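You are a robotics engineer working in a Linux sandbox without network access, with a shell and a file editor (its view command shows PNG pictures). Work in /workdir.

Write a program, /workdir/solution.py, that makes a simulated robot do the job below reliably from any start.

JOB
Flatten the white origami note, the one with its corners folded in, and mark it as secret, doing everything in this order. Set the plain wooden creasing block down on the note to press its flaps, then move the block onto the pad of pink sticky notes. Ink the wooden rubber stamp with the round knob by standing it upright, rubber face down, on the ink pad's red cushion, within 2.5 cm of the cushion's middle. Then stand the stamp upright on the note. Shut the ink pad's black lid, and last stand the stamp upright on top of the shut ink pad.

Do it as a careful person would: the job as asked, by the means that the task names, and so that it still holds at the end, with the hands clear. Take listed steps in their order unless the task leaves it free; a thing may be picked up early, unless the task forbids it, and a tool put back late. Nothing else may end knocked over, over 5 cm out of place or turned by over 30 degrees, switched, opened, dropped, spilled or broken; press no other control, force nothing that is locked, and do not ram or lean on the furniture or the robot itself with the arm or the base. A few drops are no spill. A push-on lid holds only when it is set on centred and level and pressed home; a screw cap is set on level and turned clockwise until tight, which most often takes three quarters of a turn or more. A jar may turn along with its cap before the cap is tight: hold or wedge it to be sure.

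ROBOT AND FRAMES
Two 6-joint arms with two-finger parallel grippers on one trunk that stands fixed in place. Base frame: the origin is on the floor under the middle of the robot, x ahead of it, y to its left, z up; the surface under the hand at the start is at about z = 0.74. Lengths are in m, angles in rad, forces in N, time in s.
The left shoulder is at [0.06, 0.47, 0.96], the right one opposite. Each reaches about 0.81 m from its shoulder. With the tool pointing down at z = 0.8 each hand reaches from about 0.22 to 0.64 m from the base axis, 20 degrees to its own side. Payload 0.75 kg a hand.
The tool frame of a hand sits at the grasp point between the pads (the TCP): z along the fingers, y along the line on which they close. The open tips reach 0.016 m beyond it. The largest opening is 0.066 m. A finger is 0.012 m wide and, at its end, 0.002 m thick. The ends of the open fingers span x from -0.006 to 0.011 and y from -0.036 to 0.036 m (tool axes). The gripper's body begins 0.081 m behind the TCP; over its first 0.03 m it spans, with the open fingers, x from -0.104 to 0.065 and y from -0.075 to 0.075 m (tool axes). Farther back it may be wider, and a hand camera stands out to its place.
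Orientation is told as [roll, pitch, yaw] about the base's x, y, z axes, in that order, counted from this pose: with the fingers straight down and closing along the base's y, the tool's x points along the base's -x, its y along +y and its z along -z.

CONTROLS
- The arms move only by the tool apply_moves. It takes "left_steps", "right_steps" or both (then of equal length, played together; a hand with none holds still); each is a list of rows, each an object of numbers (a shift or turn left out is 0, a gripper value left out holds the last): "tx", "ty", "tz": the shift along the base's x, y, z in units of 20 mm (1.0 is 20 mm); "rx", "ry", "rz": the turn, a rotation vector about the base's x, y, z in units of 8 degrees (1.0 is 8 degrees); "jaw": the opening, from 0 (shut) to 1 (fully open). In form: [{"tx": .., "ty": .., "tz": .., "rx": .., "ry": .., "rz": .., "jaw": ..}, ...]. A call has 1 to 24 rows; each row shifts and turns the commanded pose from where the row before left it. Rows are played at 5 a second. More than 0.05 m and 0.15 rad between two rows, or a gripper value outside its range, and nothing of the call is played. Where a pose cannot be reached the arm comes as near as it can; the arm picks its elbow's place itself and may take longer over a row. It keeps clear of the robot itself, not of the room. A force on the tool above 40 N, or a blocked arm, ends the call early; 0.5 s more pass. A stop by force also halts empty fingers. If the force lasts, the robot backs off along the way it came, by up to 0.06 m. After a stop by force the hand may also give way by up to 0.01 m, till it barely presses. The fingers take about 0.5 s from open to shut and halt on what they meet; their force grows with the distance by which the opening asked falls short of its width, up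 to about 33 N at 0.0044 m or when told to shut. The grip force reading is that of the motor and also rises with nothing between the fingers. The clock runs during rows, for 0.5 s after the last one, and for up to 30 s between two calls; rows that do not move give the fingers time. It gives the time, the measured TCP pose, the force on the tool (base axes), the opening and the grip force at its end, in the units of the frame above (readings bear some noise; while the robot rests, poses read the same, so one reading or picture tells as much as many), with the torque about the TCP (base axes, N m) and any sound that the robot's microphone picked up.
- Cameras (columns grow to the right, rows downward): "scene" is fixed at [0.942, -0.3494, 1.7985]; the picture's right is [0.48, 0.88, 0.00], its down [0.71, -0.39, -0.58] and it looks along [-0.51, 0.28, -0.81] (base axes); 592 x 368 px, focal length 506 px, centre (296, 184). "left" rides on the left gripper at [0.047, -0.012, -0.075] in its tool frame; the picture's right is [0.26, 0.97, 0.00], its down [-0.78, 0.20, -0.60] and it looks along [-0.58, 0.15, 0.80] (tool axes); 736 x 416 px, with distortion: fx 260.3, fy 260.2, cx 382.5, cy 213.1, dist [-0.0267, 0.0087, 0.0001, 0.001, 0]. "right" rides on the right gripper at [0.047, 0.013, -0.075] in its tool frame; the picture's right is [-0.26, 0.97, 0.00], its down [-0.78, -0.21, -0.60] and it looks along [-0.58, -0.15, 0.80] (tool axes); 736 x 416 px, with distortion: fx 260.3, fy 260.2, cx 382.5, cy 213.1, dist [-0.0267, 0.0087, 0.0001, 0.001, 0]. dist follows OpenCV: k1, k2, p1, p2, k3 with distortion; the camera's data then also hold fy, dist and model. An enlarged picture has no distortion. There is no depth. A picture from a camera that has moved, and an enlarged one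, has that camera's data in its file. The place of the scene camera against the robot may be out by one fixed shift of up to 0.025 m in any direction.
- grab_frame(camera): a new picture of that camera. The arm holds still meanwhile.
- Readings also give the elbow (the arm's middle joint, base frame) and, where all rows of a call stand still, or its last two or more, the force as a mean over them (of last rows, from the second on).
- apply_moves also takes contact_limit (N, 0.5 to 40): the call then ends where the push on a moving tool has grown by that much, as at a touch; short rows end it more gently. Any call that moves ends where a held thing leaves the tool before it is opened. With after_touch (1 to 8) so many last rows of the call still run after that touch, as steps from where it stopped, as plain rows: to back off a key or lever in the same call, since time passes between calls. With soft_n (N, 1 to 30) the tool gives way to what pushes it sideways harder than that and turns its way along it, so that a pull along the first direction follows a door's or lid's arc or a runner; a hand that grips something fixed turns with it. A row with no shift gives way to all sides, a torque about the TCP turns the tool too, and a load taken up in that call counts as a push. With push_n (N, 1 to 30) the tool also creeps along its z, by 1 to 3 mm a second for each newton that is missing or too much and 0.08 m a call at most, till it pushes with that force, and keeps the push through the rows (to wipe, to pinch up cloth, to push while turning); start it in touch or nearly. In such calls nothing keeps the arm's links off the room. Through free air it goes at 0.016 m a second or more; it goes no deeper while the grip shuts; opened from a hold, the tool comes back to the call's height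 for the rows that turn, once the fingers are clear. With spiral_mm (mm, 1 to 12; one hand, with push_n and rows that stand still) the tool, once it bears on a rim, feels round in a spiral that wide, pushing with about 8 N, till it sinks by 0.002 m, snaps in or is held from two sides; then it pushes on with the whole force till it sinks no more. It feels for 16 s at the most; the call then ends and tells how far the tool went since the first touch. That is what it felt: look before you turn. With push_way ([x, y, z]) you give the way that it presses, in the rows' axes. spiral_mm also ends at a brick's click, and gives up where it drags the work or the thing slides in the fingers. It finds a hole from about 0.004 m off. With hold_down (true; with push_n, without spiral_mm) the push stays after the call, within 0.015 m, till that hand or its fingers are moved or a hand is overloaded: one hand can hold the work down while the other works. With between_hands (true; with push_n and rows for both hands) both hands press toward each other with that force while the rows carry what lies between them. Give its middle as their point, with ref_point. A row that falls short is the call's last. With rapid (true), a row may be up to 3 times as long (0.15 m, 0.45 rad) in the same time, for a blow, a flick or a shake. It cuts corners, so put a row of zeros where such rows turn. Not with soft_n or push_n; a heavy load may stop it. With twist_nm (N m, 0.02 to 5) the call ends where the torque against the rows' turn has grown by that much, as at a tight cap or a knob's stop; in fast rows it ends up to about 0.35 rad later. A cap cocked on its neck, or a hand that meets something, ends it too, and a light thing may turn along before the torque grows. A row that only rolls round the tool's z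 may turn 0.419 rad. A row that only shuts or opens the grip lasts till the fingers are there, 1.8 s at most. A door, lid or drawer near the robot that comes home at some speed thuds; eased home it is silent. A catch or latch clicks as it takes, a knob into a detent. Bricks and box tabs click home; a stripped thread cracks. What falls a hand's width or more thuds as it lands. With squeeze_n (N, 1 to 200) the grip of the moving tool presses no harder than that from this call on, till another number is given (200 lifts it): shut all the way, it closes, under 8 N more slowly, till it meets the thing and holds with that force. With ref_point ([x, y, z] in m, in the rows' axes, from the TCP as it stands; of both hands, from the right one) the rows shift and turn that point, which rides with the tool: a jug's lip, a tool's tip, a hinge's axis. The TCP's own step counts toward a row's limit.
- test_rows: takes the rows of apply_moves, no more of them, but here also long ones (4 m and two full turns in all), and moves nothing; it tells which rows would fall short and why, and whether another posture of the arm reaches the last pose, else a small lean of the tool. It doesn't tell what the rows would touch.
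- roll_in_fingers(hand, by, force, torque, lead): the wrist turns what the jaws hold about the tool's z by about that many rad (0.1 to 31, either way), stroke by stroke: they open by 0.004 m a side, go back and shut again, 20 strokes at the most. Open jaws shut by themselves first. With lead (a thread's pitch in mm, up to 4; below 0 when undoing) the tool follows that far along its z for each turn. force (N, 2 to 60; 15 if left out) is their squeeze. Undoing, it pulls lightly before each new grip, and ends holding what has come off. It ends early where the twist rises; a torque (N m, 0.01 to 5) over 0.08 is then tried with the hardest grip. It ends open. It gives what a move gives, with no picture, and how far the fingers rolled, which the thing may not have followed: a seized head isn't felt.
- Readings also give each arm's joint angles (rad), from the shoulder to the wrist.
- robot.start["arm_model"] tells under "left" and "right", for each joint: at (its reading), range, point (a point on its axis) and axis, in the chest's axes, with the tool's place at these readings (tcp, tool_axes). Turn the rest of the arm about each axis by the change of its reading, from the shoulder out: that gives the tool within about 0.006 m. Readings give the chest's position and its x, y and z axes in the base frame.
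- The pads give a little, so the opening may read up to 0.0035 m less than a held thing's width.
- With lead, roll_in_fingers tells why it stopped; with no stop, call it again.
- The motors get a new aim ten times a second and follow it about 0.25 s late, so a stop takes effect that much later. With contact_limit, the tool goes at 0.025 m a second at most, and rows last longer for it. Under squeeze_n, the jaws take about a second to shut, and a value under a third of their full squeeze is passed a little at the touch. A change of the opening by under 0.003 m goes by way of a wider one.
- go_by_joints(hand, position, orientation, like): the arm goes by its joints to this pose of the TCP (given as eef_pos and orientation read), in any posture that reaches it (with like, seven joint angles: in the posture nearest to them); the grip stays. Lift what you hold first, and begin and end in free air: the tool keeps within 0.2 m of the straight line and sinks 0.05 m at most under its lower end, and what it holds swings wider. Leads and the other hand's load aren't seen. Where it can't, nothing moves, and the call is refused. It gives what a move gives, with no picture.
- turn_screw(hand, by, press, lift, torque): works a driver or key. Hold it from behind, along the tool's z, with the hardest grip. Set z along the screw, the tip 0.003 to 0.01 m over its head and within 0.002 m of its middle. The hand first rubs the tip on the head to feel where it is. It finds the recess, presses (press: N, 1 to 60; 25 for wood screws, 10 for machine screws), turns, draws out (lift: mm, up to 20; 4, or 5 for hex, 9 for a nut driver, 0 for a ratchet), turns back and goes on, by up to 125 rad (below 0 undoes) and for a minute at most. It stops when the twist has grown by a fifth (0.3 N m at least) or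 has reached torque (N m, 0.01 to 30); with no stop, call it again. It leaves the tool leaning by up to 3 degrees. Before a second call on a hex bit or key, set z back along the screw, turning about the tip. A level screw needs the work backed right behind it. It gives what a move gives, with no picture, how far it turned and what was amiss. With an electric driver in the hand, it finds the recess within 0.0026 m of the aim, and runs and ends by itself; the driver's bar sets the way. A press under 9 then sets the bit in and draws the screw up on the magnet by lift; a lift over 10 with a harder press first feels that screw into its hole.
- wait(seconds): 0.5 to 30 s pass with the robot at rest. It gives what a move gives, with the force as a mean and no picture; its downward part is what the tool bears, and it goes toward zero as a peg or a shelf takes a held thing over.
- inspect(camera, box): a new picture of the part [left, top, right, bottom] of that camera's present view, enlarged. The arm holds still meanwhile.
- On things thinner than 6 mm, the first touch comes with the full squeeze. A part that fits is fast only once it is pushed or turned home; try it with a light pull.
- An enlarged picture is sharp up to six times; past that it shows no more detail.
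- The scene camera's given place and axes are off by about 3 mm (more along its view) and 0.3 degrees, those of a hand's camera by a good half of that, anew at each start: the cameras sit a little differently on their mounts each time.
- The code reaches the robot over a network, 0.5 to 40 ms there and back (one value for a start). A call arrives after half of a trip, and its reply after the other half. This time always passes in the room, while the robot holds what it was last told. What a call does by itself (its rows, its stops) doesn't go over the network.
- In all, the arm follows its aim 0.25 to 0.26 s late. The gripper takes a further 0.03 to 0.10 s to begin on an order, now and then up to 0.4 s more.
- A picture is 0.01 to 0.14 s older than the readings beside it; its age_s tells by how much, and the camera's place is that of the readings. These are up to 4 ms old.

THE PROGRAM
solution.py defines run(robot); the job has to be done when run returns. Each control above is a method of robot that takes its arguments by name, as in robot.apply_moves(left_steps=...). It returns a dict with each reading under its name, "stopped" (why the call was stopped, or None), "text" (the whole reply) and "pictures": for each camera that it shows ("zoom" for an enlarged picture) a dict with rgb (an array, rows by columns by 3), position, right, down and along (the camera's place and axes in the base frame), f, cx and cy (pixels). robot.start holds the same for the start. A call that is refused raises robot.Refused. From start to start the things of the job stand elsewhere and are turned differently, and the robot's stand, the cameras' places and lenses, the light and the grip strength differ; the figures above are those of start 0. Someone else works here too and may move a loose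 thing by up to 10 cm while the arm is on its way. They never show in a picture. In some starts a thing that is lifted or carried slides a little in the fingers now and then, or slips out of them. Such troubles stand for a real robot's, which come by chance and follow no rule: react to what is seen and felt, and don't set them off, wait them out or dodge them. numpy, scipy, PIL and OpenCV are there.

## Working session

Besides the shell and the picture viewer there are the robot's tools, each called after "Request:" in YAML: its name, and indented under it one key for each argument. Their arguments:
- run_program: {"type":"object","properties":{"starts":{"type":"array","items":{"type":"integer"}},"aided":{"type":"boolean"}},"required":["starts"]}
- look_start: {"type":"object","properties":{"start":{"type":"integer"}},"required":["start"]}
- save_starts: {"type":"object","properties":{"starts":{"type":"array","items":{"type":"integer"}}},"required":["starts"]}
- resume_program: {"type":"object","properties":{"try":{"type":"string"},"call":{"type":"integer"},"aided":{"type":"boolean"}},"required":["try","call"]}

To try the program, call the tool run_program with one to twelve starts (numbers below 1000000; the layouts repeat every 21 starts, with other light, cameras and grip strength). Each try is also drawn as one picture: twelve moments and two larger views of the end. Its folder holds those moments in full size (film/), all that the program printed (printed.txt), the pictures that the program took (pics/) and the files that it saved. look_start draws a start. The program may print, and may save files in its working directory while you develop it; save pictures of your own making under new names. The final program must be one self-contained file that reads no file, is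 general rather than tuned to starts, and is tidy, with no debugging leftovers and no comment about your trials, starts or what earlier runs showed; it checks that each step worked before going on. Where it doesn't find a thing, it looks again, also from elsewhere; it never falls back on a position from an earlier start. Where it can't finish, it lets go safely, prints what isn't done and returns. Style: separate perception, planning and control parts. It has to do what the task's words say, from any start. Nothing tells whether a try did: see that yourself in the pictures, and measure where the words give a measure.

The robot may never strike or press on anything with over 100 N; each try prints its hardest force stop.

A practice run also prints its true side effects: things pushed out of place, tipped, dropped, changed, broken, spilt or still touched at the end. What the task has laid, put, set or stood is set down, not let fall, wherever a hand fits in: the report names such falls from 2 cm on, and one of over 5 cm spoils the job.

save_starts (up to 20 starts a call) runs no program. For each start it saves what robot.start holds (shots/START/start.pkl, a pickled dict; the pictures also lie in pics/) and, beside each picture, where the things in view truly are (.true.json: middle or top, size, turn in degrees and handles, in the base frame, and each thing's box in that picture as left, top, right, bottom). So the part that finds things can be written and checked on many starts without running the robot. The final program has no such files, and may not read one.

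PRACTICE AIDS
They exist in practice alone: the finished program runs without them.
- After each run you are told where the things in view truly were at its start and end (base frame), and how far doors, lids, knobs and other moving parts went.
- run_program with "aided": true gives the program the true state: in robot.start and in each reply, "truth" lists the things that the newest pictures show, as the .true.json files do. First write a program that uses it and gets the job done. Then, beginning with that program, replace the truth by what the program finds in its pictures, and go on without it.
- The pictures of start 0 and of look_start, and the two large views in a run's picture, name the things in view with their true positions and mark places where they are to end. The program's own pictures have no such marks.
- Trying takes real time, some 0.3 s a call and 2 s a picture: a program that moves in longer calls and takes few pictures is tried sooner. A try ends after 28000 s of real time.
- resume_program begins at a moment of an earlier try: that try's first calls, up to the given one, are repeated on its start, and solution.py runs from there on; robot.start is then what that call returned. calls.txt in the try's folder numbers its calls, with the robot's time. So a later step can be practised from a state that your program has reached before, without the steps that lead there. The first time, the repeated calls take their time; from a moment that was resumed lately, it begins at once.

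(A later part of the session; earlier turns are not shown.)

```bash
cd /workdir; cat src/d_control.py; cat dev/hook.py
```

```text
# ======================================================================================
# Control
# ======================================================================================

ROW_UNITS = np.repeat([0.02, 8 * DEG], 3)
LONGEST_SHIFT, LONGEST_TURN, MOST_ROWS = 0.045, 0.14, 24
BRISK, STEADY, GENTLE = 0.035, 0.02, 0.008  # metres a row
STILL = {"tz": 0.0}


class Arm:
    """Moves one arm to true poses, making up for the sag and the friction of its soft joints."""
    # Each joint trails its command: by a sag, and by its friction in the way it last turned. Both grow with load.
    SAG_PER_LEVER = np.array([0, -46, -24, 0, 0, 0]) / 1000
    FRICTION, FRICTION_PER_LEVER = np.array([[2.3, 8, 5.5, 2, 2.3, 2.8], [0, 21, 0, 0, 0, 0]]) / 1000

    def __init__(self, rig, side):
        self.rig, self.side, self.chain = rig, side, rig.calibration.chains[side]
        self.slack = np.zeros(6)  # where each joint's command stands within its friction band, from -1 to 1

    @property
    def offsets(self):
        return self.rig.calibration.offsets[self.side]

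    @property
    def reading(self):
        return self.chain.posture(self.rig.readings[f"{self.side}_joint angles"])

    @property
    def posture(self):
        return self.reading + self.offsets

    @property
    def tool(self):
        return self.chain.tool(self.posture)

    @property
    def opening(self):
        return max(self.rig.readings[f"{self.side}_opening"], 0.0)

    def follow(self, postures, pace):
        self._play(self._rows_through(postures, pace))

    def move(self, tool, pace=GENTLE):
        self.follow(self.chain.solve(tool), pace)

    def reach(self, tool, pace=GENTLE, tolerance=0.003):
        """Go straight to a pose nearby and correct what is left over."""
        for _ in range(4):
            if not differ(self.tool, tool, tolerance, 1.5 * DEG):
                break
            self.move(tool, pace)
            if norm(self.tool[:3, 3] - tool[:3, 3]) > 0.014:
                raise Setback(f"the {self.side} hand falls short of where it should go")

    def lower_till_borne(self, tool, step=0.003):
        """Come down on a pose in small steps till the hand no longer follows, then take the pressure off."""
        self.reach(shift(0, 0, 3 * step) @ tool)
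        self.move(shift(0, 0, -2 * step) @ self.tool, step / 2)
        surplus = 0.0
        for _ in range(10):
            height = self.tool[Z, 3]
            self.move(shift(0, 0, -step) @ self.tool)
            sunk = height - self.tool[Z, 3]
            surplus = surplus + step - sunk if sunk < 0.75 * step else 0.0
            if sunk < 0.5 * step and surplus > (0.004 if height < tool[Z, 3] + step else 0.007):
                return self._play(self._rows(np.eye(4), shift(0, 0, surplus)))
        raise Setback(f"nothing bears the {self.side} hand")

    def dab(self, tool):
        """Dip to a pose, stay there for a moment and come back."""
        back, dip = self.posture, self.chain.solve(tool)
        self._play(self._rows_through(dip, STEADY) + 2 * [STILL] + self._rows_through(back, STEADY, start=dip))

    def set_opening(self, opening, rows=5):
        self._play(self._jaw_rows(opening, rows) + [STILL])

    def grip_rising(self):
        """Shut the jaws while the hand begins to rise, so that they do not wedge the thing downward."""
        rows = self._rows_through(self.chain.solve(shift(0, 0, 0.006) @ self.tool), 0.0025)
        self._play([{**row, "jaw": 0.0} for row in rows])

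    def let_go_at(self, tool, opening):
        """Come down on a pose and open the jaws on arriving, so that the hand never bears on what lies there."""
        self.reach(shift(0, 0, 0.01) @ tool)
        self._play(self._rows_through(self.chain.solve(tool), GENTLE) + self._jaw_rows(opening, 4))

    def _rows_through(self, postures, pace, start=None):
        """Rows that lead through postures, starting and ending softly."""
        path = np.vstack([self.posture if start is None else start, postures]) - self.offsets
        tools = self.chain.tool(path)
        efforts = [max(norm(b[:3, 3] - a[:3, 3]) / pace, max(norm(turn_between(a, b)), abs(swing).max()) / (4 * pace))
                   for a, b, swing in zip(tools, tools[1:], np.diff(path, axis=0))]
        progress = np.append(0, np.cumsum(efforts))
        count = int(np.ceil(progress[-1])) + 1
        speeds = np.minimum(np.minimum(np.arange(count), np.arange(count)[::-1]) + 1, 2)
        marks = np.append(0, np.cumsum(speeds)) / speeds.sum() * progress[-1]
        path = np.column_stack([np.interp(marks, progress, joint) for joint in path.T])
        slacks, turning = [self.slack], np.ptp(path, axis=0) > 0.0015
        for swing in np.diff(path, axis=0):
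            slacks.append(np.clip(slacks[-1] + turning * swing / 0.0007, -1, 1))
        self.slack = slacks[-1]
        commands = self._commands(path, np.array(slacks))
        return [row for a, b in zip(commands, commands[1:]) for row in self._rows(a, b)]

    def _commands(self, readings, slacks):
        """The tool poses to command so that the joints come to these readings."""
        _, fore, tool = self.chain.links(readings)
        outward = turn(Z, readings[:, 0])[:, :3, X]
        elbow = ((fore[:, :3, 3] - self.chain.shoulder) * outward).sum(1)
        hand = ((self.chain.wrist(tool) + 0.4 * self.chain.hand * tool[:, :3, Z]) * outward).sum(1)
        levers = np.zeros_like(readings)
        levers[:, 1], levers[:, 2] = hand + 0.3 * elbow, hand - elbow
        friction = self.FRICTION + self.FRICTION_PER_LEVER * levers
        return self.chain.tool(readings + self.SAG_PER_LEVER * levers + friction * slacks)

    @staticmethod
    def _rows(start, end):
        move = np.append(end[:3, 3] - start[:3, 3], turn_between(start, end))
        count = int(max(norm(move[:3]) / LONGEST_SHIFT, norm(move[3:]) / LONGEST_TURN)) + 1
        return [dict(zip(("tx", "ty", "tz", "rx", "ry", "rz"), map(float, move / count / ROW_UNITS)))] * count

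    def _jaw_rows(self, opening, count):
        return [{"jaw": float(min(width / FULL_OPENING, 1))} for width in np.linspace(self.opening, opening, count + 1)[1:]]

    def _play(self, rows):
        for start in range(0, len(rows), MOST_ROWS):
            reply = self.rig.call("apply_moves", **{f"{self.side}_steps": rows[start:start + MOST_ROWS]})
            if reply["stopped"]:
                self.slack = -np.sign(self.SAG_PER_LEVER)  # a stop drops the command's lead, so the arm sags
                raise Setback(f"the {self.side} arm was stopped: {reply['stopped']}")


class Rig:
    """The robot: its latest readings, its arms and its cameras."""

    def __init__(self, robot):
        self.robot, self.readings = robot, dict(robot.start)
        chest = np.array(robot.start["chest position"])
        chains = {side: Chain(robot.start["arm_model"][side], chest) for side in ("left", "right")}
        self.calibration = Calibration(chains)
        self.arms = {side: Arm(self, side) for side in chains}

    def call(self, control, **arguments):
        try:
            reply = getattr(self.robot, control)(**arguments)
        except self.robot.Refused as refusal:
            raise Setback(f"{control} was refused: {refusal}") from refusal
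        self.readings.update(reply)
        return reply

    def shoot(self, camera, part=None):
        """A new picture from a camera, or an enlarged one of a part of its view."""
        if part is None:
            picture = self.call("grab_frame", camera=camera)["pictures"][camera]
        else:
            picture = self.call("inspect", camera=camera, box=[int(edge) for edge in part])["pictures"]["zoom"]
        view = View.from_picture(picture, [])
        return Shot(camera, view, view.pose, {side: arm.reading for side, arm in self.arms.items()},
                    {side: arm.opening for side, arm in self.arms.items()})


# ---- development trace ----
import pickle as _pk, time as _tm, traceback as _tb, copy as _cp
_L=[];_T={};_F=[];_st={'n':0,'pic':0,'clock':0}
def _say(*a): _F.append(f"{_st['clock']:6.1f} c{_st['n']} p{_st['pic']} "+' '.join(str(x) for x in a))
def _mm(v): return np.round(np.asarray(v)*1e3,1).tolist()
def _dg(v): return np.round(np.degrees(v),1).tolist()
def _tp(t):
    if 'own_corners' in t:
        oc=np.array(t['own_corners']);x=oc[2]-oc[3];yaw=np.arctan2(x[1],x[0]);m=(oc[2]+oc[3])/2
        if (np.array(t['centre'])-m)@turn(Z,yaw)[:3,1]<0: yaw+=np.pi
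        return shift(m[0],m[1],0.74)@turn(Z,yaw)@shift(0,.001,0)
    return shift(t['centre'][0],t['centre'][1],t['foot_top_z'][0])@turn(Z,t['yaw']*DEG)
def _err(n,p):
    if n not in _T or p is None: return ''
    t=_tp(_T[n]);sym={STICKY:90,STAMP:180}.get(n,360)
    return f"err {_mm(p[:3,3]-t[:3,3])} yaw {(np.degrees(turn_between(t,p)[2])+sym/2)%sym-sym/2:.0f} lean {np.degrees(lean(p)):.0f}/{_T[n].get('tilt')}"
def _wrap(o,n,post=None,pre=None):
    f=o[n] if isinstance(o,dict) else getattr(o,n)
    def g(*a,**k):
        c=pre(*a,**k) if pre else None
        t=_tm.process_time();r=f(*a,**k);_st['dt']=_tm.process_time()-t
        if post:
            try: post(r,c,*a,**k)
            except Exception: _say('HOOK',_tb.format_exc())
        return r
    if isinstance(o,dict): o[n]=g
    else: setattr(o,n,g)
def _call(r,c,s,control,**k):
    _st['n']+=1;_st['clock']=r.get('clock',_st['clock'])
    for t in r.get('truth',[]):
        n=t['name']
        if n in _T and not (n in (BLOCK,STAMP) and any(norm(a.tool[:3,3]-t['centre'])<0.04 and a.opening<0.04 for a in s.arms.values())) and 'centre' in t:
            d=(_tp(t)[:3,3]-_tp(_T[n])[:3,3])[:2] if n==NOTE else np.subtract(t['centre'],_T[n]['centre'])
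            if norm(d)>(0.009 if n in(BLOCK,STAMP) else 0.0039) and (n in THINGS or n in('pencil pot','eraser','tape dispenser','pencil')): _say('MOVED',n,_mm(d),control)
        _T[n]=t
    if r.get('pictures'): _st['pic']+=1
    _L.append(dict(kind='call',control=control,args=k,reply={x:y for x,y in r.items() if x not in('truth','pictures')},slack={h:a.slack.copy() for h,a in s.arms.items()},ctx=_st.get('ctx'),truth={n:_T[n] for n in THINGS if n in _T}))
    snd=[(x,y) for x,y in r.items() if 'sound' in x or 'hear' in x]
    if snd or r.get('stopped'): _say('EVENT',snd,r.get('stopped'))
_wrap(Rig,'call',_call)
def _shoot(r,c,s,camera,part=None):
    r.view.tag=(_st['pic'],camera+('Z' if part is not None else ''))
    _L.append(dict(kind='shot',id=_st['pic'],camera=camera,rgb=r.view.rgb,focal=r.view.focal,centre=r.view.centre,read_pose=r.read_pose,postures=r.postures,openings=r.openings,truth=dict(_T)))
_wrap(Rig,'shoot',_shoot)
def _vs(v): return dict(id=v.tag[0],pose=v.pose,parts=[(x.corners,x.planes,x.radius) for x in v.robot_parts])
def _ws(w): return dict(poses=dict(w.poses),lid=w.lid_angle,colour=w.note_colour,clutter=[x.corners for x in w.clutter])
def _sg(fn):
    def post(r,c,view,world,name,*a,**k):
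        _st['depth']-=1
        if _st['depth'] or not hasattr(view,'tag'): return
        _L.append(dict(kind=fn,view=_vs(view),world=_ws(world),name=name,a=a,k=k,res=(r.pose,r.support,r.fill,r.shown)))
        if fn!='search_at' or view.tag[1][-1]=='Z': _say('  ',fn,view.tag,name[-5:],f'{r.score:.2f} (s{r.support:.2f} f{r.fill:.2f} v{r.shown:.2f})',_err(name,r.pose),'T' if k.get('toppled') else '',
            f"d {_mm((inv(a[0])@r.pose@a[1])[:3,3])} {_dg(turn_between(np.eye(4),inv(a[0])@r.pose@a[1]))}" if fn=='find_in_hand' else '','' if r.sure else 'UNSURE')
    def pre(*a,**k): _st['depth']=_st.get('depth',0)+1
    _wrap(globals(),fn,post,pre)
for _n in('track','search_at','find_in_hand'): _sg(_n)
def _fol(r,c,s,p,pace,**k):
    t=s.chain.tool(np.atleast_2d(p)[-1]);_L.append(dict(kind='follow',side=s.side,target=np.atleast_2d(p)[-1]-s.offsets,start=c[1],end=s.reading))
    _say('    mv',s.side[0],'by',_mm(t[:3,3]-c[0][:3,3]),'miss',_mm(s.tool[:3,3]-t[:3,3]),_dg(norm(turn_between(t,s.tool))),'z',_mm(s.tool[2,3]-.74),'F',s.rig.readings[s.side+'_contact_force'],'op',_mm(s.opening),*k)
_wrap(Arm,'follow',_fol,lambda s,*a,**k:(s.tool,s.reading))
def _under(s,t): return [(_mm(_T[n]['foot_top_z'][0]-.74+t[2,3]-s.tool[2,3]),_T[n]['tilt']) for n in (BLOCK,STAMP) if n in _T and norm(s.tool[:3,3]-_T[n]['centre'])<.04]
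_wrap(Arm,'let_go_at',None,lambda s,t,o:_say('LETGO true underside',_under(s,t)))
_wrap(Arm,'dab',None,lambda s,t:_say('DAB true underside',_under(s,t)))
_wrap(Arm,'grip_rising',lambda r,c,s:_say('GRIP',_mm(s.opening)))
_wrap(Arm,'set_opening',lambda r,c,s,o,**k:_say('    jaw',s.side[0],o,'->',_mm(s.opening),s.rig.readings[s.side+'_gripper_force'],'drift',_mm(s.tool[:3,3]-c[:3,3])),lambda s,*a,**k:s.tool)
_wrap(Arm,'lower_till_borne',lambda r,c,s,t,**k:(_st.update(ctx=None),_say('   borne at',_mm(s.tool[:3,3]-t[:3,3]))),lambda *a,**k:_st.update(ctx='lower'))
_wrap(Calibration,'fit',lambda r,c,s,shots,w:_say('CAL',np.round(list(r.values()),2),{h:_dg(o) for h,o in s.offsets.items()},_mm(s.scene_error),f"{_st['dt']:.0f}s",[_err(n,p) for n,p in w.poses.items()]))
_wrap(globals(),'pot_solids',lambda r,c,*a:_say('POT',_mm(r[0].middle[:2]-_T.get('pencil pot',{}).get('centre',[0,0])[:2]),[int(1e3*((r[1].corners-r[0].middle)@turn(Z,a*np.pi/4)[:3,0]).max()) for a in range(8)]))
_wrap(globals(),'consensus',lambda r,c,v,w,n:_say('CONS',n,_err(n,r),r is None,f"{_st['dt']:.0f}s"))
_wrap(Planner,'transfer',lambda r,c,s,n,t,*a,**k:_say('PLAN',n,'->',t,r.side,f'cost {r.cost:.1f} tilt {np.degrees(np.arccos(-r.grasp[2,2])):.0f} side {np.degrees(np.arcsin(r.grasp[2,1])):.0f} x{(r.grasp@[0,0,.008,1])[0]*1e3*(n==BLOCK):.0f}','' if r.stopover is None else f'STOPOVER {_mm(r.stopover[:2,3])}'))
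_wrap(Eyes,'read_lid',lambda r,c,s,*a:_say('STATE',a,r,s.world.note_colour,_dg(s.world.lid_angle),_T.get('ink pad lid',{}).get('now')))
_print=print
def print(*a): _say('PRINT',*a);_print(*a)
_run=run
def run(robot):
    for t in robot.start.get('truth',[]): _T[t['name']]=t
    try: _run(robot)
    except Exception: print(_tb.format_exc())
    _say('END',f'cpu {_tm.process_time():.0f}')
    open('trace.txt','w').write('\n'.join(_F)+'\n')
    _pk.dump(dict(log=[{k:v for k,v in e.items() if k!='rgb'} for e in _L],start={k:v for k,v in robot.start.items() if k!='pictures'}),open('log.pkl','wb'))
```

```bash
cd /workdir; cat src/c_planning.py
```

```text
# ======================================================================================
# Planning
# ======================================================================================

BARRED = 100.0  # cost of what cannot be done
AMPLE = 0.04  # clearance beyond which nothing is gained
CARRY_HEIGHT = 0.04  # of a carried thing's underside over the desk
TRAVEL_HEIGHT = 0.12  # of an empty hand's grasp point over the desk
TIP_GAP = 0.007  # between the fingertips and the surface under a grasped block
APPROACH_OPENING = {BLOCK: 0.05, STAMP: 0.056}
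HEADINGS = np.arange(0, 360, 15)


@lru_cache(maxsize=None)
def hand_points(opening_mm):
    return np.vstack([solid.skin(0.012) for solid in fingers(opening_mm)]
                     + [solid.skin(0.022) for solid in HAND_BODY + [HAND_CAMERA]])


@lru_cache(maxsize=None)
def thing_points(name):
    return np.vstack([solid.skin(0.012) for solid in solids_of(SHAPES[name], np.eye(4))])


def clearance(points, solids):
    """For each row of points, the least distance to any of the solids."""
    least = np.full(points.shape[:-1], AMPLE)
    lowest, highest = points.min((0, 1)), points.max((0, 1))
    for solid in solids:
        low, high = solid.corners.min(0) - AMPLE, solid.corners.max(0) + AMPLE
        if (low < highest).all() and (high > lowest).all():
            near = ((points > low) & (points < high)).all(-1)
            least[near] = np.minimum(least[near], solid.distance(points[near]))
    return least.min(-1)


def crowding(room):
    return 8 * ramp(room, 0.03, 0.002) ** 3 + BARRED * ramp(room, 0.002, 0)


def strain(arm, tools):
    """Cost of holding each tool pose; it grows toward full stretch, the joints' ends and a straight wrist."""
    postures = arm.chain.solve(tools) - arm.offsets
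    stretch = norm(arm.chain.wrist(tools), axis=-1) / (arm.chain.upper + arm.chain.fore)
    room = np.minimum(postures - arm.chain.limits[:, 0], arm.chain.limits[:, 1] - postures).min(-1)
    forearm_roll, bend, wrist_roll = np.moveaxis(abs(postures[..., 3:]), -1, 0)
    return (2 * ramp(stretch, 0.88, 0.97) ** 2 + 30 * ramp(stretch, 0.96, 0.99) ** 2
            + 3 * ramp(room, 0.2, 0.02) ** 2 + 4 * ramp(bend, 0.6, 0.2) ** 2
            + 0.2 * forearm_roll ** 2 + 0.06 * wrist_roll ** 2
            + BARRED * ((stretch > 0.99) | (room < 0.02) | (bend < 0.2) | (forearm_roll > 2.3)))


def attitudes(headings, tilts, leans=(0,)):
    """Tool orientations by heading, tilt about the closing line and lean of that line, in degrees."""
    heading, tilt, sideways = (grid.ravel() * DEG for grid in np.meshgrid(headings, tilts, leans))
    return turn(Z, heading) @ turn(X, sideways) @ turn(Y, -tilt) @ TOOL_DOWN, tilt, sideways


def underside(name, pose):
    return carry(pose, thing_points(name))[:, Z].min()


def footprint(pose):
    """Level frame under the block's middle, with x along the block, whichever face it lies on."""
    level = turn(Z, np.arctan2(pose[Y, X], pose[X, X]))
    points = carry(inv(level) @ pose, thing_points(BLOCK))
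    x, y, _ = (points.min(0) + points.max(0)) / 2
    return level @ shift(x, y, points[:, Z].min())


def grasps_of(name, pose):
    """Tool poses in a thing's frame by which it can be held, and their costs."""
    if name == STAMP:
        lying = lean(pose) > 45 * DEG
        turns, tilt, sideways = attitudes(HEADINGS, range(-90 if lying else 0, 91 if lying else 61, 10), (-12, 0, 12))
        grasps = shift(0, 0, KNOB_HEIGHT) @ turns @ shift(-0.003, 0, -0.005 if lying else 0.002)
        return grasps, tilt ** 2 + 10 * sideways ** 2
    turns, tilt, sideways = attitudes((0, 180), range(-40, 41, 10), (-10, 0, 10))
    turns = turns @ shift(0, 0, -TIP_REACH / 2)
    tips = np.vstack([finger.corners for finger in fingers(round(APPROACH_OPENING[BLOCK] * 1000))])
    turns[:, Z, 3] += TIP_GAP - 0.017 * abs(sideways) - spread_over(turns, tips)[..., Z].min(1)
    offsets = (-0.029, -0.016, 0, 0.016, 0.029)
    return (np.vstack([inv(pose) @ footprint(pose) @ shift(along, 0, 0) @ turns for along in offsets]),
            np.concatenate([1.5 * tilt ** 2 + 14 * abs(sideways) + 80 * abs(along) for along in offsets]))


def goals_at(world, name, places, place_costs, misfit=0.0):
    """Resting poses of a thing at each place and heading; `misfit` is the cost of lying across a place's x."""
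    rest = nearest_rest(name, world.poses[name]) if name == BLOCK else np.eye(4)
    poses = np.array(places)[:, None] @ turn(Z, HEADINGS * DEG) @ rest
    costs = np.array(place_costs)[:, None] + misfit * np.sin(HEADINGS * DEG) ** 2
    return poses.reshape(-1, 4, 4), costs.ravel()


def goals_on(world, name, target):
    """Poses in which a thing may be left on a target, and their costs."""
    if target == NOTE and name == BLOCK:
        spots, misfit = [(0, 0.004, 0)], 16.0  # where the tips of the flaps meet
    elif target == NOTE:
        spots, misfit = [(0, -0.002, 0), (0, -0.012, 0.7), (0, -0.022, 2)], 0.0
    elif target == PAD and world.lid_angle > 0:
        spots, misfit = [(0, -0.004, 0), (-0.013, -0.004, 2), (0.013, -0.004, 2), (0, -0.011, 1.5)], 1.0
    else:
        spots, misfit = [(0, 0, 0), (-0.012, 0, 2), (0.012, 0, 2), (0, -0.01, 2), (0, 0.01, 2)], 0.3 * (target == PAD)
    base = world.poses[target]
    top = world.support(base[:3, 3])[1] - base[Z, 3]
    poses, costs = goals_at(world, name, [base @ shift(x, y, top) for x, y, _ in spots], np.array(spots)[:, 2], misfit)
    return poses, costs + (snag_risk(inv(base) @ poses) if (name, target) == (STAMP, NOTE) else 0)


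def snag_risk(poses):
    """Cost of the stamp's poses on the note: a flap that its foot barely covers may spring up over it."""
    foot = spread_over(poses, thing_points(STAMP))
    overlaps = [np.minimum(side * foot[..., X] - FLAP_TIP, foot[..., Y]).max(1) for side in (-1, 1)]
    return 3 * ramp(np.abs(overlaps), 0.018, 0.004).sum(0)


def hover_over(name, pose, grasp):
    """The tool's pose while it holds a thing at carrying height over a resting pose."""
    return shift(0, 0, max(0.025, DESK_Z + CARRY_HEIGHT - underside(name, pose))) @ pose @ grasp


def at_height(tool, height):
    """A tool pose raised, if need be, to a height over the desk."""
    return shift(0, 0, max(0, DESK_Z + height - tool[Z, 3])) @ tool


@dataclass
class Transfer:
    """One pick and place. `stopover` is where the thing is left if one grasp cannot take it to the target."""
    side: str
    grasp: np.ndarray
    cost: float
    stopover: np.ndarray = None


class Planner:
    """Chooses arms, grasps, goals and routes. Of an arm it reads chain, offsets, posture, tool and opening."""

    def __init__(self, world, arms):
        self.world, self.arms = world, arms

    def hold_costs(self, side, name, poses, grasps):
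        """Cost of coming down on a thing and holding it, for each of its poses (all on one level) and each grasp."""
        tools = (poses[:, None] @ grasps).reshape(-1, 4, 4)
        keys = (tools.reshape(-1, 16) @ np.sqrt(np.arange(2, 18))).round(7)
        _, first, back = np.unique(keys, return_index=True, return_inverse=True)
        tools, floor = tools[first], underside(name, poses[0])
        solids = [solid for solid in self.world.solids(without=(name, NOTE)) if solid.corners[:, Z].max() > floor + 0.003]
        hand = hand_points(round(APPROACH_OPENING[name] * 1000))
        costs = strain(self.arms[side], tools)
        in_reach = np.flatnonzero(costs < BARRED)
        for start in range(0, len(in_reach), 300):
            chosen = in_reach[start:start + 300]
            points = spread_over(tools[chosen], hand)
            room = np.minimum(clearance(points, solids), clearance(points + [0, 0, 0.035], solids))
            room = np.minimum(room, points[:, hand[:, Z] < -0.05, Z].min(1) - DESK_Z)
            costs[chosen] += crowding(room) + BARRED * (points[..., Z].min(1) < floor - 0.002)
        return costs[back].reshape(len(poses), len(grasps))

    def leave_costs(self, side, name, goals, grasps):
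        """Cost of leaving a thing at each goal from each grasp."""
        poses, costs = goals
        lifted = spread_over(poses, thing_points(name)) + [0, 0, 0.025]
        costs = costs + crowding(clearance(lifted, self.world.solids(without=(name, NOTE))))
        return self.hold_costs(side, name, poses, grasps) + costs[:, None]

    def stopovers(self, name, bare_desk, count=10):
        """Goals on free parts of the desk that both arms reach well."""
        spots = work_grid(0.02, DESK_Z).reshape(-1, 3)
        room = np.min([solid.distance(spots + [0, 0, height]) for solid in self.world.solids(without=(name,))
                       for height in (0, 0.07)], axis=0)
        farthest = np.max([norm((spots - arm.chain.shoulder)[:, :2], axis=1) for arm in self.arms.values()], axis=0)
        costs = (4 * ramp(room, 0.09, 0.05) ** 2 + BARRED * (room < 0.05) + 3 * (1 - bare_desk(spots))
                 + 2 * norm(spots - self.world.poses[name][:3, 3], axis=1))
        ranks, chosen = costs + 3 * ramp(farthest, 0.55, 0.75), []
        for _ in range(count):
            chosen.append(ranks.argmin())
            ranks[norm(spots - spots[chosen[-1]], axis=1) < 0.05] = np.inf
        return goals_at(self.world, name, [shift(*spot) for spot in spots[chosen]], costs[chosen])

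    def transfer(self, name, target, bare_desk, stopover_cost):
        """The next pick and place that brings a thing to a target."""
        pose = self.world.poses[name]
        grasps, grasp_costs = grasps_of(name, pose)
        goals = goals_on(self.world, name, target)
        take = {side: self.hold_costs(side, name, pose[None], grasps)[0] + grasp_costs for side in self.arms}
        leave = {side: self.leave_costs(side, name, goals, grasps).min(0) for side in self.arms}
        plans = [Transfer(side, grasps[costs.argmin()], costs.min())
                 for side in self.arms for costs in [take[side] + leave[side]]]
        if min(plan.cost for plan in plans) > stopover_cost + 2:
            stops = self.stopovers(name, bare_desk)
            at_stop = {side: self.leave_costs(side, name, stops, grasps) for side in self.arms}
            onward = np.min([(at_stop[side] + grasp_costs + leave[side]).min(1) for side in self.arms], axis=0)
            for side in self.arms:
                costs = take[side] + at_stop[side] + (onward - stops[1])[:, None] + stopover_cost
                stop, grasp = np.unravel_index(costs.argmin(), costs.shape)
                plans.append(Transfer(side, grasps[grasp], costs.min(), stops[0][stop]))
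        best = min(plans, key=lambda plan: plan.cost)
        if best.cost >= BARRED:
            raise Setback(f"no hand can take the {name} to the {target}")
        return best

    def goal(self, side, name, grasp, goals):
        """The best of the goals for a thing that is already held; None if none is within reach."""
        costs = self.leave_costs(side, name, goals, grasp[None])[:, 0]
        costs += [1.5 * norm(turn_between(self.world.poses[name], pose)) ** 0.5 for pose in goals[0]]
        return goals[0][costs.argmin()] if costs.min() < BARRED else None

    def route(self, side, end, load=None):
        """Postures that take a hand, and the thing named by `load`, to a pose: up, across or around, and down."""
        arm, start = self.arms[side], self.arms[side].tool
        solids = self.world.solids(without=(load, NOTE))
        for other in self.arms.values():
            solids += other.chain.solids(other.posture, other.opening) if other is not arm else []
        points = hand_points(round(arm.opening * 1000))
        if load:
            points = np.vstack([points, carry(inv(start) @ self.world.poses[load], thing_points(load))])
        lowest = min(start[Z, 3], end[Z, 3]) - DESK_Z
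        if load:
            lowest = max(lowest, start[Z, 3] - underside(load, self.world.poses[load]) + CARRY_HEIGHT - 0.005)
        elif gap(start, end) > 0.04:
            lowest = max(lowest, TRAVEL_HEIGHT)
        detours = [np.zeros(3)] + [radius * turn(Z, angle)[:3, X] for radius in (0.06, 0.12)
                                   for angle in np.arange(8) * np.pi / 4]
        options = sorted((((30 if load else 6) * rise + 8 * norm(detour), rise, detour)
                          for rise in (0, 0.02, 0.04, 0.07, 0.11, 0.16, 0.21) for detour in detours),
                         key=lambda option: option[0])
        best_cost, best = np.inf, None
        for cost, rise, detour in options:
            if cost >= best_cost - 0.3:
                break
            tools = self._path(arm, start, end, lowest + rise, detour)
            swept, postures, strains = spread_over(tools, points), arm.chain.solve(tools), strain(arm, tools)
            risks = crowding(np.minimum(clearance(swept, solids), swept[..., Z].min(1) - DESK_Z) - 0.006)
            leeway = ramp(np.minimum(*(norm(swept - ends, axis=2).max(1) for ends in swept[[0, -1]])), 0.06, 0.03)
            cost += (np.max(risks - leeway * risks[[0, -1]].max()).clip(0) + strains.max() - strains[[0, -1]].max()
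                     + BARRED * (abs(np.diff(postures, axis=0)).max() > 0.8))
            if cost < best_cost:
                best_cost, best = cost, postures
        if best_cost >= BARRED:
            raise Setback(f"the {side} hand has no clear way")
        return best

    @staticmethod
    def _path(arm, start, end, height, detour):
        """Tool poses along a path; across, the tool turns as it does when the joints turn evenly."""
        up, over = at_height(start, height), at_height(end, height)
        share = np.linspace(0, 1, 21)[:, None]
        across = arm.chain.tool(np.linspace(arm.chain.solve(up), arm.chain.solve(over), len(share)))
        across[:, :3, 3] = (1 - share) * up[:3, 3] + share * over[:3, 3] + np.sin(np.pi * share) * detour
        return np.vstack([np.linspace(start, up, 5)[:-1], across, np.linspace(over, end, 5)[1:]])

    def lid_stroke(self):
        """The arm, and the poses of its shut fingers, that push the lid from behind along its arc till it is shut."""
        pad, opened = self.world.poses[PAD], self.world.lid_angle
        lid, others = [LID.moved(pad @ lid_pose(opened))], self.world.solids(without=(PAD, NOTE))
        outward = (pad @ lid_pose(opened))[:3, Z]
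        turns, tilts, _ = attitudes(HEADINGS, range(0, 51, 10))
        best = BARRED, None, None
        for (side, arm), along, run_up in product(self.arms.items(), (0, -0.03, 0.03), (0.022, 0.035, 0.05, 0.065)):
            arc = (pad @ lid_pose(np.linspace(opened, 0, 9)) @ shift(along, -0.022, LID_TOP))[:, :3, 3]
            tips = np.vstack([arc[0] + run_up * outward, arc])
            for attitude, tilt in zip(turns, tilts):
                tools = np.tile(attitude, (len(tips), 1, 1))
                tools[:, :3, 3] = tips - TIP_REACH * attitude[:3, Z] + [0, 0, 0.006 * np.sin(tilt)]
                hooking = max(attitude[:3, Z] @ pad[:3, Y], 0)
                cost = (strain(arm, tools).max() + tilt ** 2 + 6 * hooking ** 2 + 40 * abs(along) + 10 * run_up
                        + 0.5 * (attitude[:3, Y] @ pad[:3, Y]) ** 2)
                if cost < best[0]:
                    points = spread_over(tools, hand_points(0))
                    cost += (crowding(clearance(points, others).min()) + crowding(2 * clearance(points[:1], lid)[0])
                             + BARRED * (points[..., Z].min() < DESK_Z + 0.005))
                    best = min(best, (cost, side, tools), key=lambda option: option[0])
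        if best[1] is None:
            raise Setback("no hand can get behind the lid")
        return best[1:]

    def above_shoulder_line(self, side, heading, distance, height, facing=None, tilt=0.0):
        """A tool pose at a heading and distance from an arm's shoulder, its camera facing outward or a point."""
        x, y, _ = self.arms[side].chain.shoulder
        place = shift(x, y, DESK_Z + height) @ turn(Z, heading) @ shift(distance, 0, 0)
        if facing is not None:
            ahead, left, _ = carry(inv(place), facing)
            place = place @ turn(Z, np.clip(np.arctan2(left, ahead), -2, 2))
        return place @ turn(Y, -tilt) @ TOOL_DOWN

    def parking(self, side, eye):
        """A pose on the arm's own side in which it hides least of the desk from the scene camera."""
        arm, spots = self.arms[side], work_grid(0.03, DESK_Z).reshape(-1, 3)
        weights = np.exp(-(norm(spots - spots.mean(0), axis=1) / 0.3) ** 2)

        def hidden(tool):
            solids = arm.chain.solids(arm.chain.solve(tool), FULL_OPENING)
            return weights @ np.any([solid.grown(0.02).hides(eye, spots) for solid in solids], axis=0)

        outward = np.sign(arm.chain.shoulder[Y])
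        tools = [self.above_shoulder_line(side, outward * angle * DEG, 0.29, 0.26) for angle in (-10, 5, 20, 35)]
        return tools[np.argmin([hidden(tool) + 1.5 * rank for rank, tool in enumerate(tools)])]

    def lookouts(self, side, point):
        """Poses, above everything on the desk, from which a hand's camera sees a point from different sides."""
        x, y, _ = point - self.arms[side].chain.shoulder
        heading, inward = np.arctan2(y, x), -np.sign(self.arms[side].chain.shoulder[Y])
        return [self.above_shoulder_line(side, heading + inward * aside * DEG, distance, 0.23, point, tilt * DEG)
                for aside, distance, tilt in ((-25, 0.5, 0), (20, 0.46, -10), (0, 0.36, 0))]
```

```bash
cd /workdir; cat src/a_geometry.py
```

```text
"""Press the origami note flat, stamp it and put block and stamp away.

Parts: geometry and shapes, kinematics, perception, planning, control, and the job itself.
Poses are 4 x 4 matrices in the base frame; lengths are in m, angles in rad.
"""
from dataclasses import dataclass, field, replace
from functools import cached_property, lru_cache, partial
from itertools import product

import cv2
import numpy as np
from numpy.linalg import inv, norm
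from scipy.optimize import least_squares
from scipy.spatial import ConvexHull
from scipy.spatial.transform import Rotation

BLOCK, STAMP, NOTE, STICKY, PAD = "creasing block", "rubber stamp", "folded note", "sticky notes", "ink pad"
POT = "pencil pot"
THINGS = (NOTE, PAD, STICKY, STAMP, BLOCK)
DESK_Z = 0.74
WORK_AREA = ((0.17, 0.76), (-0.52, 0.40))
DEG = np.pi / 180
X, Y, Z = 0, 1, 2


class Setback(Exception):
    """A step went wrong in a way that a fresh look and another attempt may mend."""


class Impossible(Exception):
    """The job cannot be finished."""


# ======================================================================================
# Geometry and shapes
# ======================================================================================

def turn(axis, angle):
    """Pose (or stack of poses) turned about a coordinate axis."""
    angle = np.asarray(angle, float)
    pose = np.broadcast_to(np.eye(4), angle.shape + (4, 4)).copy()
    i, j = (axis + 1) % 3, (axis + 2) % 3
    pose[..., i, i] = pose[..., j, j] = np.cos(angle)
    pose[..., j, i] = np.sin(angle)
    pose[..., i, j] = -np.sin(angle)
    return pose


def shift(x, y, z):
    pose = np.eye(4)
    pose[:3, 3] = x, y, z
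    return pose


def twist(step):
    """Pose from three shifts and a rotation vector."""
    pose = shift(*step[:3])
    pose[:3, :3] = cv2.Rodrigues(np.array(step[3:], float))[0]
    return pose


def carry(pose, points):
    """Points given in a pose's frame, in the outer frame."""
    return np.asarray(points) @ pose[:3, :3].T + pose[:3, 3]


def spread_over(poses, points):
    """The points as carried by each of a stack of poses."""
    return points @ np.swapaxes(poses[:, :3, :3], 1, 2) + poses[:, None, :3, 3]


def turn_between(start, end):
    return Rotation.from_matrix(end[:3, :3] @ start[:3, :3].T).as_rotvec()


def gap(first, second):
    """Level distance between two poses."""
    return norm(first[:2, 3] - second[:2, 3])


def differ(first, second, distance, angle):
    return norm(first[:3, 3] - second[:3, 3]) > distance or norm(turn_between(first, second)) > angle


def lean(pose):
    """Angle between a pose's z and the vertical."""
    return np.arccos(np.clip(pose[..., 2, 2], -1, 1))


def spun(pose, angle):
    """A pose turned about the vertical through its origin."""
    middle = shift(*pose[:3, 3])
    return middle @ turn(Z, angle) @ inv(middle) @ pose


def ramp(value, zero, one):
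    return np.clip((value - zero) / (one - zero), 0, 1)


class Convex:
    """A convex solid, as corners and bounding planes."""

    def __init__(self, corners, planes=None):
        self.corners = np.asarray(corners, float)
        if planes is None:
            planes = np.unique(ConvexHull(self.corners).equations.round(6), axis=0)
        self.planes = planes
        self.middle = (self.corners.min(0) + self.corners.max(0)) / 2
        self.radius = norm(self.corners - self.middle, axis=1).max()

    def moved(self, pose):
        return Convex(carry(pose, self.corners), self.planes @ inv(pose))

    def grown(self, margin):
        solid = Convex(self.corners, self.planes - [0, 0, 0, margin])
        solid.radius += 2 * margin
        return solid

    def distance(self, points):
        """Lower bound of each point's distance; negative inside."""
        return (points @ self.planes[:, :3].T + self.planes[:, 3]).max(-1)

    def hides(self, eye, points):
        """Whether the solid lies between the eye and each point."""
        at_eye = self.planes[:, :3] @ eye + self.planes[:, 3]
        fall = at_eye - (points @ self.planes[:, :3].T + self.planes[:, 3]) + 1e-12
        crossing = at_eye / fall
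        enter = np.where(fall > 0, crossing, 0).max(1)
        leave = np.where(fall < 0, crossing, 1).min(1)
        return np.maximum(enter, 0) < np.minimum(leave, 0.9995)

    def skin(self, spacing):
        """Points spread over the surface, corners included."""
        points = []
        for triangle in self.corners[ConvexHull(self.corners).simplices]:
            n = int(np.ceil(2 * norm(triangle - np.roll(triangle, 1, 0), axis=1).max() / spacing))
            shares = [(i, j, n - i - j) for i in range(n + 1) for j in range(n + 1 - i)]
            points.append(np.array(shares) @ triangle / n)
        points = np.vstack(points)
        _, kept = np.unique(np.round(points / spacing), axis=0, return_index=True)
        return np.vstack([self.corners, points[kept]])


def box(xs, ys, zs):
    return Convex(list(product(xs, ys, zs)))


def slab(length, width, bottom, top):
    return box((-length / 2, length / 2), (-width / 2, width / 2), (bottom, top))


def lathe(profile, sides=16):
    """Solid of revolution about z from (radius, height) pairs."""
    angles = np.arange(sides) * 2 * np.pi / sides
    return Convex([(r * np.cos(a), r * np.sin(a), z) for r, z in profile for a in angles])


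# A shape is a list of (colour, solids) layers, with its origin in the middle of its underside.
KNOB_HEIGHT = 0.0575
STICKY_TOP, CUSHION_TOP, LID_TOP, NOTE_TOP = 0.010, 0.013, 0.016, 0.001
HINGE = shift(0, 0.037, 0.008)
LID_OPEN = 100 * DEG
POT_RADIUS, POT_HEIGHT, PENCIL_HEIGHT = 0.03, 0.095, 0.17

BLOCK_SECTION = ((-0.017, 0), (0.017, 0), (0.017, 0.021), (0.014, 0.024), (-0.0055, 0.024), (-0.008, 0.0215))
KNOB_PROFILE = ((0.007, 0.035), (0.0133, 0.05), (0.0149, 0.055), (0.0149, 0.06), (0.0133, 0.065),
                (0.0095, 0.07), (0.003, 0.074))
NOTE_HALF = ((0.1397, -0.054, 0), (0.1397, 0, 0), (0.1397, -0.001, 0.009), (0.0317, 0.108, 0))
SHAPES = {
    BLOCK: [("wood", [Convex([(x, y, z) for x in (-0.0425, 0.0425) for y, z in BLOCK_SECTION])])],
    STAMP: [("wood", [slab(0.059, 0.0275, 0.003, 0.016), lathe(((0.009, 0.016), (0.007, 0.035))),
                      lathe(KNOB_PROFILE)])],
    STICKY: [("pink", [slab(0.076, 0.076, 0, STICKY_TOP)])],
}
NOTE_SHEET = Convex([(side * x, y, z) for side in (-1, 1) for x, y, z in NOTE_HALF])
FLAP_TIP = 0.034  # the note's corner flaps cover what lies beyond this x, on the side of positive y
LID, LID_TAB = slab(0.1095, 0.072, 0.008, LID_TOP), box((-0.012, 0.012), (-0.041, -0.036), (0.013, LID_TOP))
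PLATFORM = box((-0.2, 0.172), (-0.62, 0.62), (0.77, 0.832))


def lid_pose(angle):
    """Where the shut lid's frame goes, in the pad's frame, when the lid is opened by an angle."""
    return HINGE @ turn(X, -angle) @ inv(HINGE)


@lru_cache(maxsize=None)
def pad_shape(lid_angle):
    opened = lid_pose(lid_angle)
    return [("black", [slab(0.11, 0.072, 0, 0.009), LID.moved(opened), LID_TAB.moved(opened)]),
            ("red", [slab(0.097, 0.059, 0.009, CUSHION_TOP)]),
            ("red", [slab(0.0605, 0.0245, LID_TOP + 0.0002, LID_TOP + 0.0004).moved(opened)])]


def solids_of(shape, pose):
    return [solid.moved(pose) for _, solids in shape for solid in solids]


@lru_cache(maxsize=None)
def resting_poses(name, toppled):
    """The ways in which a thing lies on a level surface at the origin."""
    if not toppled:
        return [np.eye(4)]
    tips = {STAMP: [turn(Z, half) @ tip @ turn(Z, -half) for tip in (turn(X, 89 * DEG), turn(Y, 110 * DEG))
                    for half in (0, np.pi)],
            BLOCK: [turn(X, angle * DEG) for angle in (-90, 113, 180)]}
    poses = []
    for tip in tips.get(name, []):
        corners = np.vstack([solid.corners for solid in solids_of(SHAPES[name], tip)])
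        x, y, _ = (corners.min(0) + corners.max(0)) / 2
        poses.append(shift(-x, -y, -corners[:, Z].min()) @ tip)
    return poses


def nearest_rest(name, pose):
    return max(resting_poses(name, False) + resting_poses(name, True), key=lambda rest: rest[Z, :3] @ pose[Z, :3])


FULL_OPENING = 0.066
TIP_REACH = 0.016
FINGER_SECTIONS = ((TIP_REACH, -0.006, 0.006, 0.003), (-0.045, -0.02, 0.02, 0.036), (-0.081, -0.02, 0.02, 0.034))
HAND_BODY = [box((-0.03, 0.03), (-0.075, 0.075), (-0.112, -0.081)),
             box((-0.104, -0.03), (-0.024, 0.024), (-0.145, -0.081)),
             box((-0.035, 0.035), (-0.035, 0.035), (-0.22, -0.112))]
HAND_CAMERA = box((0.03, 0.065), (-0.03, 0.03), (-0.105, -0.066))


@lru_cache(maxsize=None)
def fingers(opening_mm):
    """The two fingers in the tool frame."""
    return [Convex([(x, side * (opening_mm / 2000 + y), z) for z, low, high, thickness in FINGER_SECTIONS
                    for x in (low, high) for y in (0, thickness)]) for side in (-1, 1)]


@dataclass
class World:
    """What is known about the desk."""
    poses: dict = field(default_factory=dict)
    lid_angle: float = LID_OPEN
    note_colour: str = "white"
    clutter: list = field(default_factory=list)

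    def shape(self, name):
        if name == NOTE:
            return [(self.note_colour, [NOTE_SHEET])]
        return pad_shape(self.lid_angle) if name == PAD else SHAPES[name]

    def solids(self, without=()):
        things = [solid for name, pose in self.poses.items() if name not in without
                  for solid in solids_of(self.shape(name), pose)]
        return things + self.clutter + [PLATFORM]

    def support(self, point):
        """The thing (None: the desk) that bears what stands over a point, and the height of its top."""
        pad_top = CUSHION_TOP if self.lid_angle > 0 else LID_TOP
        for name, top in ((PAD, pad_top), (STICKY, STICKY_TOP), (NOTE, NOTE_TOP)):
            if name in self.poses:
                x, y, _ = carry(inv(self.poses[name]), point)
                if self.shape(name)[0][1][0].distance(np.array([x, y, 0])) < 1e-5:
                    return name, DESK_Z + top
        return None, DESK_Z

    def settled(self, name):
        """A thing's pose, lying as it can rest and at the height of what bears it."""
        pose = self.poses[name]
        rest = nearest_rest(name, pose)
        x_axis, _, _, place = (pose @ inv(rest))[:3].T
        level = self.support(place)[1] if name in (STAMP, BLOCK) else DESK_Z
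        return shift(*place[:2], level) @ turn(Z, np.arctan2(x_axis[Y], x_axis[X])) @ rest


# ======================================================================================
# Kinematics
# ======================================================================================

TOOL_DOWN = np.diag([-1.0, 1.0, -1.0, 1.0])
FLANGE = turn(Y, -np.pi / 2) @ TOOL_DOWN
MOVING_JOINTS = [0, 1, 3, 4, 5, 6]


class Chain:
    """One arm's links. A posture holds waist, shoulder, elbow, forearm roll, wrist bend and wrist roll."""

    def __init__(self, model, chest):
        point, axis, tcp = np.array(model["point"]), np.array(model["axis"]), np.array(model["tcp"])
        upper, fore, hand = point[3] - point[1], point[5] - point[3], tcp - point[5]
        self.shoulder = point[1] + chest
        self.upper, self.fore, self.hand = norm(upper), norm(fore), norm(hand)
        self.signs = np.sign([axis[0, Z], 1, 1, axis[4] @ fore, 1, axis[6] @ hand])
        self.crank = np.arctan2(upper @ np.cross(axis[1], [0, 0, 1]), upper[Z]) - model["at"][1]
        self.limits = np.sort(np.array(model["range"])[MOVING_JOINTS] * self.signs[:, None], axis=1)

    def posture(self, readings):
        return np.array(readings)[MOVING_JOINTS] * self.signs

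    def links(self, posture):
        """Poses of the upper arm (along its z), the forearm (along its x) and the tool."""
        q = np.moveaxis(np.asarray(posture), -1, 0)
        upper = shift(*self.shoulder) @ turn(Z, q[0]) @ turn(Y, q[1] + self.crank)
        fore = upper @ shift(0, 0, self.upper) @ turn(Y, q[2] - self.crank - np.pi / 2)
        wrist = fore @ shift(self.fore, 0, 0) @ turn(X, q[3]) @ turn(Y, q[4]) @ turn(X, q[5])
        return upper, fore, wrist @ shift(self.hand, 0, 0) @ FLANGE

    def tool(self, posture):
        return self.links(posture)[2]

    def wrist(self, tool):
        """The wrist's centre, counted from the shoulder."""
        return tool[..., :3, 3] - self.hand * tool[..., :3, Z] - self.shoulder

    def solve(self, tool):
        """The posture, elbow up and wrist bent forward, that comes nearest to a tool pose."""
        x, y, z = np.moveaxis(self.wrist(tool), -1, 0)
        span = np.clip(np.sqrt(x * x + y * y + z * z), 0.05, self.upper + self.fore - 0.004)
        at_shoulder = np.arccos((self.upper ** 2 + span ** 2 - self.fore ** 2) / (2 * self.upper * span))
        at_elbow = np.arccos((self.upper ** 2 + self.fore ** 2 - span ** 2) / (2 * self.upper * self.fore))
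        waist = np.arctan2(y, x)
        shoulder = np.arctan2(np.hypot(x, y), z) - at_shoulder - self.crank
        elbow = np.pi - at_elbow + self.crank
        rest = turn(Y, np.pi / 2 - shoulder - elbow) @ turn(Z, -waist) @ tool @ FLANGE.T
        return np.stack([waist, shoulder, elbow, np.arctan2(rest[..., 1, 0], -rest[..., 2, 0]),
                         np.arccos(np.clip(rest[..., 0, 0], -1, 1)),
                         np.arctan2(rest[..., 0, 1], rest[..., 0, 2])], axis=-1)

    def solids(self, posture, opening):
        """Fingers, hand and arm links as solids."""
        upper, fore, tool = self.links(posture)
        thick = (-0.035, 0.035)
        return ([solid.moved(tool) for solid in fingers(round(opening * 1000)) + HAND_BODY]
                + [box(thick, thick, (-0.1, self.upper + 0.03)).moved(upper),
                   box((-0.03, self.fore + 0.02), thick, thick).moved(fore)])
```

```bash
cd /workdir; ls; ls runs | tail -40; cat dev/x_dab2.py; cat dev/sm.sh; cat dev/tr.sh; cat dev/mark.py
```

```text
build.sh
dev
pics
runs
shots
solution.py
src
start0
006_start0
006_start3
006_start4
007_start2
008_start0
008_start3
008_start6
009_start6
010_start4
010_start7
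011_start0
011_start3
011_start6
012_start0
012_start4
013_start0
013_start1
013_start4
014_start1
014_start11
014_start4
014_start8
015_start11
016_start11
017_start1
017_start44
017_start45
017_start47
017_start48
017_start49
018_start51
018_start52
018_start54
018_start55
018_start56
018_start57
019_start56
020_start56
021_start56
022_start11
def run(robot):
    rig=Rig(robot);arm=min(rig.arms.values(),key=lambda a:a.opening)
    def look():
        rig.shoot(arm.side);v=rig.shoot('scene').view;n=_tp(_T[NOTE]);sp=carry(n,NOTE_SHEET.skin(0.02)*.8)
        c=[v.colour_at(k,v.project(sp)[None]).mean() for k in('white','inked')];return n,c[1]>c[0]
    arm.move(shift(0,0,.03)@arm.tool);n,red=look()
    one=lambda rows:[{k:sum(r[k] for r in rows) for k in rows[0]}]
    out=[]
    for style,d in [('q',d) for d in (2,4,6,8,10,12,14,17,20)]+[('n',d) for d in (4,6,8,10,12)]:
        arm.reach(shift(*(carry(n,[0,.04,.022])-_tp(_T[STAMP])[:3,3]))@arm.tool)
        look();arm.move(shift(0,0,.752-_T[STAMP]['foot_top_z'][0])@arm.tool);n,_=look()
        dip=arm.chain.solve(shift(0,0,.74-_T[STAMP]['foot_top_z'][0]-d/1000)@arm.tool);back=arm.chain.solve(shift(0,0,.01)@arm.tool)
        a,b=arm._rows_through(dip,STEADY),arm._rows_through(back,STEADY,start=dip)
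        r=rig.call('apply_moves',**{arm.side+'_steps':one(a)+one(b) if style=='q' else a+b},**({'rapid':True} if style=='q' else {}))
        m,red=look();out.append(f"{style}{d} {np.round((inv(n)@m)[:2,3]*1e3).astype(int)}{'R' if red else ''}{r['stopped'] or ''}")
    _print(*out)
#!/bin/sh
for d in /workdir/runs/$1*; do r=$(basename $d); echo "== $r"; /workdir/dev/tr.sh $r 0 9999 "${2:-MOVED|EVENT|LETGO|DAB|PLAN|PRINT|HOOK|END}" | sed "s/^ *\([0-9]*\)\.[0-9] c[0-9]* /\1 /; s/apply_moves//; s/rubber //; s/folded //; s/creasing //; s/true underside//; s/Trying again,as/!/; s/PRINT //; s/PLAN //; s/sticky notes/sticky/; s/ink pad/pad/; s/ side -*0//; s/ x-*0 //; s/cost //; s/EVENT \[('heard','\([a-z]*\)')\] None/\1/" | grep -vE "MOVED (block|stamp) .-?[0-4]\.0,-?[0-4]\.0," | sed "s/\.0\b//g" | cut -c1-90 | tr '\n' '|'; echo; done
#!/bin/sh
# run from to [grep]
sed 's/, /,/g; s/  */ /g; s/np.float64//g' /workdir/runs/$1/trace.txt | awk -v a=${2:-0} -v b=${3:-9999} '$1>=a && $1<=b' | grep -E "${4:-.}" | cut -c1-${W:-170}
from replay import *
for run in sys.argv[1:]:
    D,shots,view=load(run);F=pics.files(run);print(run);last=None;clock=0;red=False
    for e in D['log']:
        if e['kind']=='call': clock=e['reply'].get('clock',clock)
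        if e['kind']!='shot' or NOTE not in e['truth'] or STAMP not in e['truth']: continue
        T=e['truth'];n=true_pose(T[NOTE]);rel=carry(inv(n),T[STAMP]['centre'])
        if norm(rel[:2])>0.1: continue
        V=view(dict(id=e['id'],pose=e['read_pose'],parts=[]));sp=carry(n,NOTE_SHEET.skin(0.02)*.8);sp=sp[V.frames(sp)]
        if len(sp)<5: continue
        c=[V.colour_at(k,V.project(sp)[None]).mean() for k in('white','inked')]
        row=('RED' if c[1]>c[0] else 'white',np.round(rel*1000).tolist(),T[STAMP]['tilt'],round(yawerr(true_pose(T[STAMP]),n,180)),[int(round(x[2]*1000-740)) for x in T[NOTE]['own_corners']])
        if row!=last and (rel[2]<0.045 or (last and row[0]!=last[0])): print(' ',clock,e['id'],e['camera'],*row)
        last=row
```

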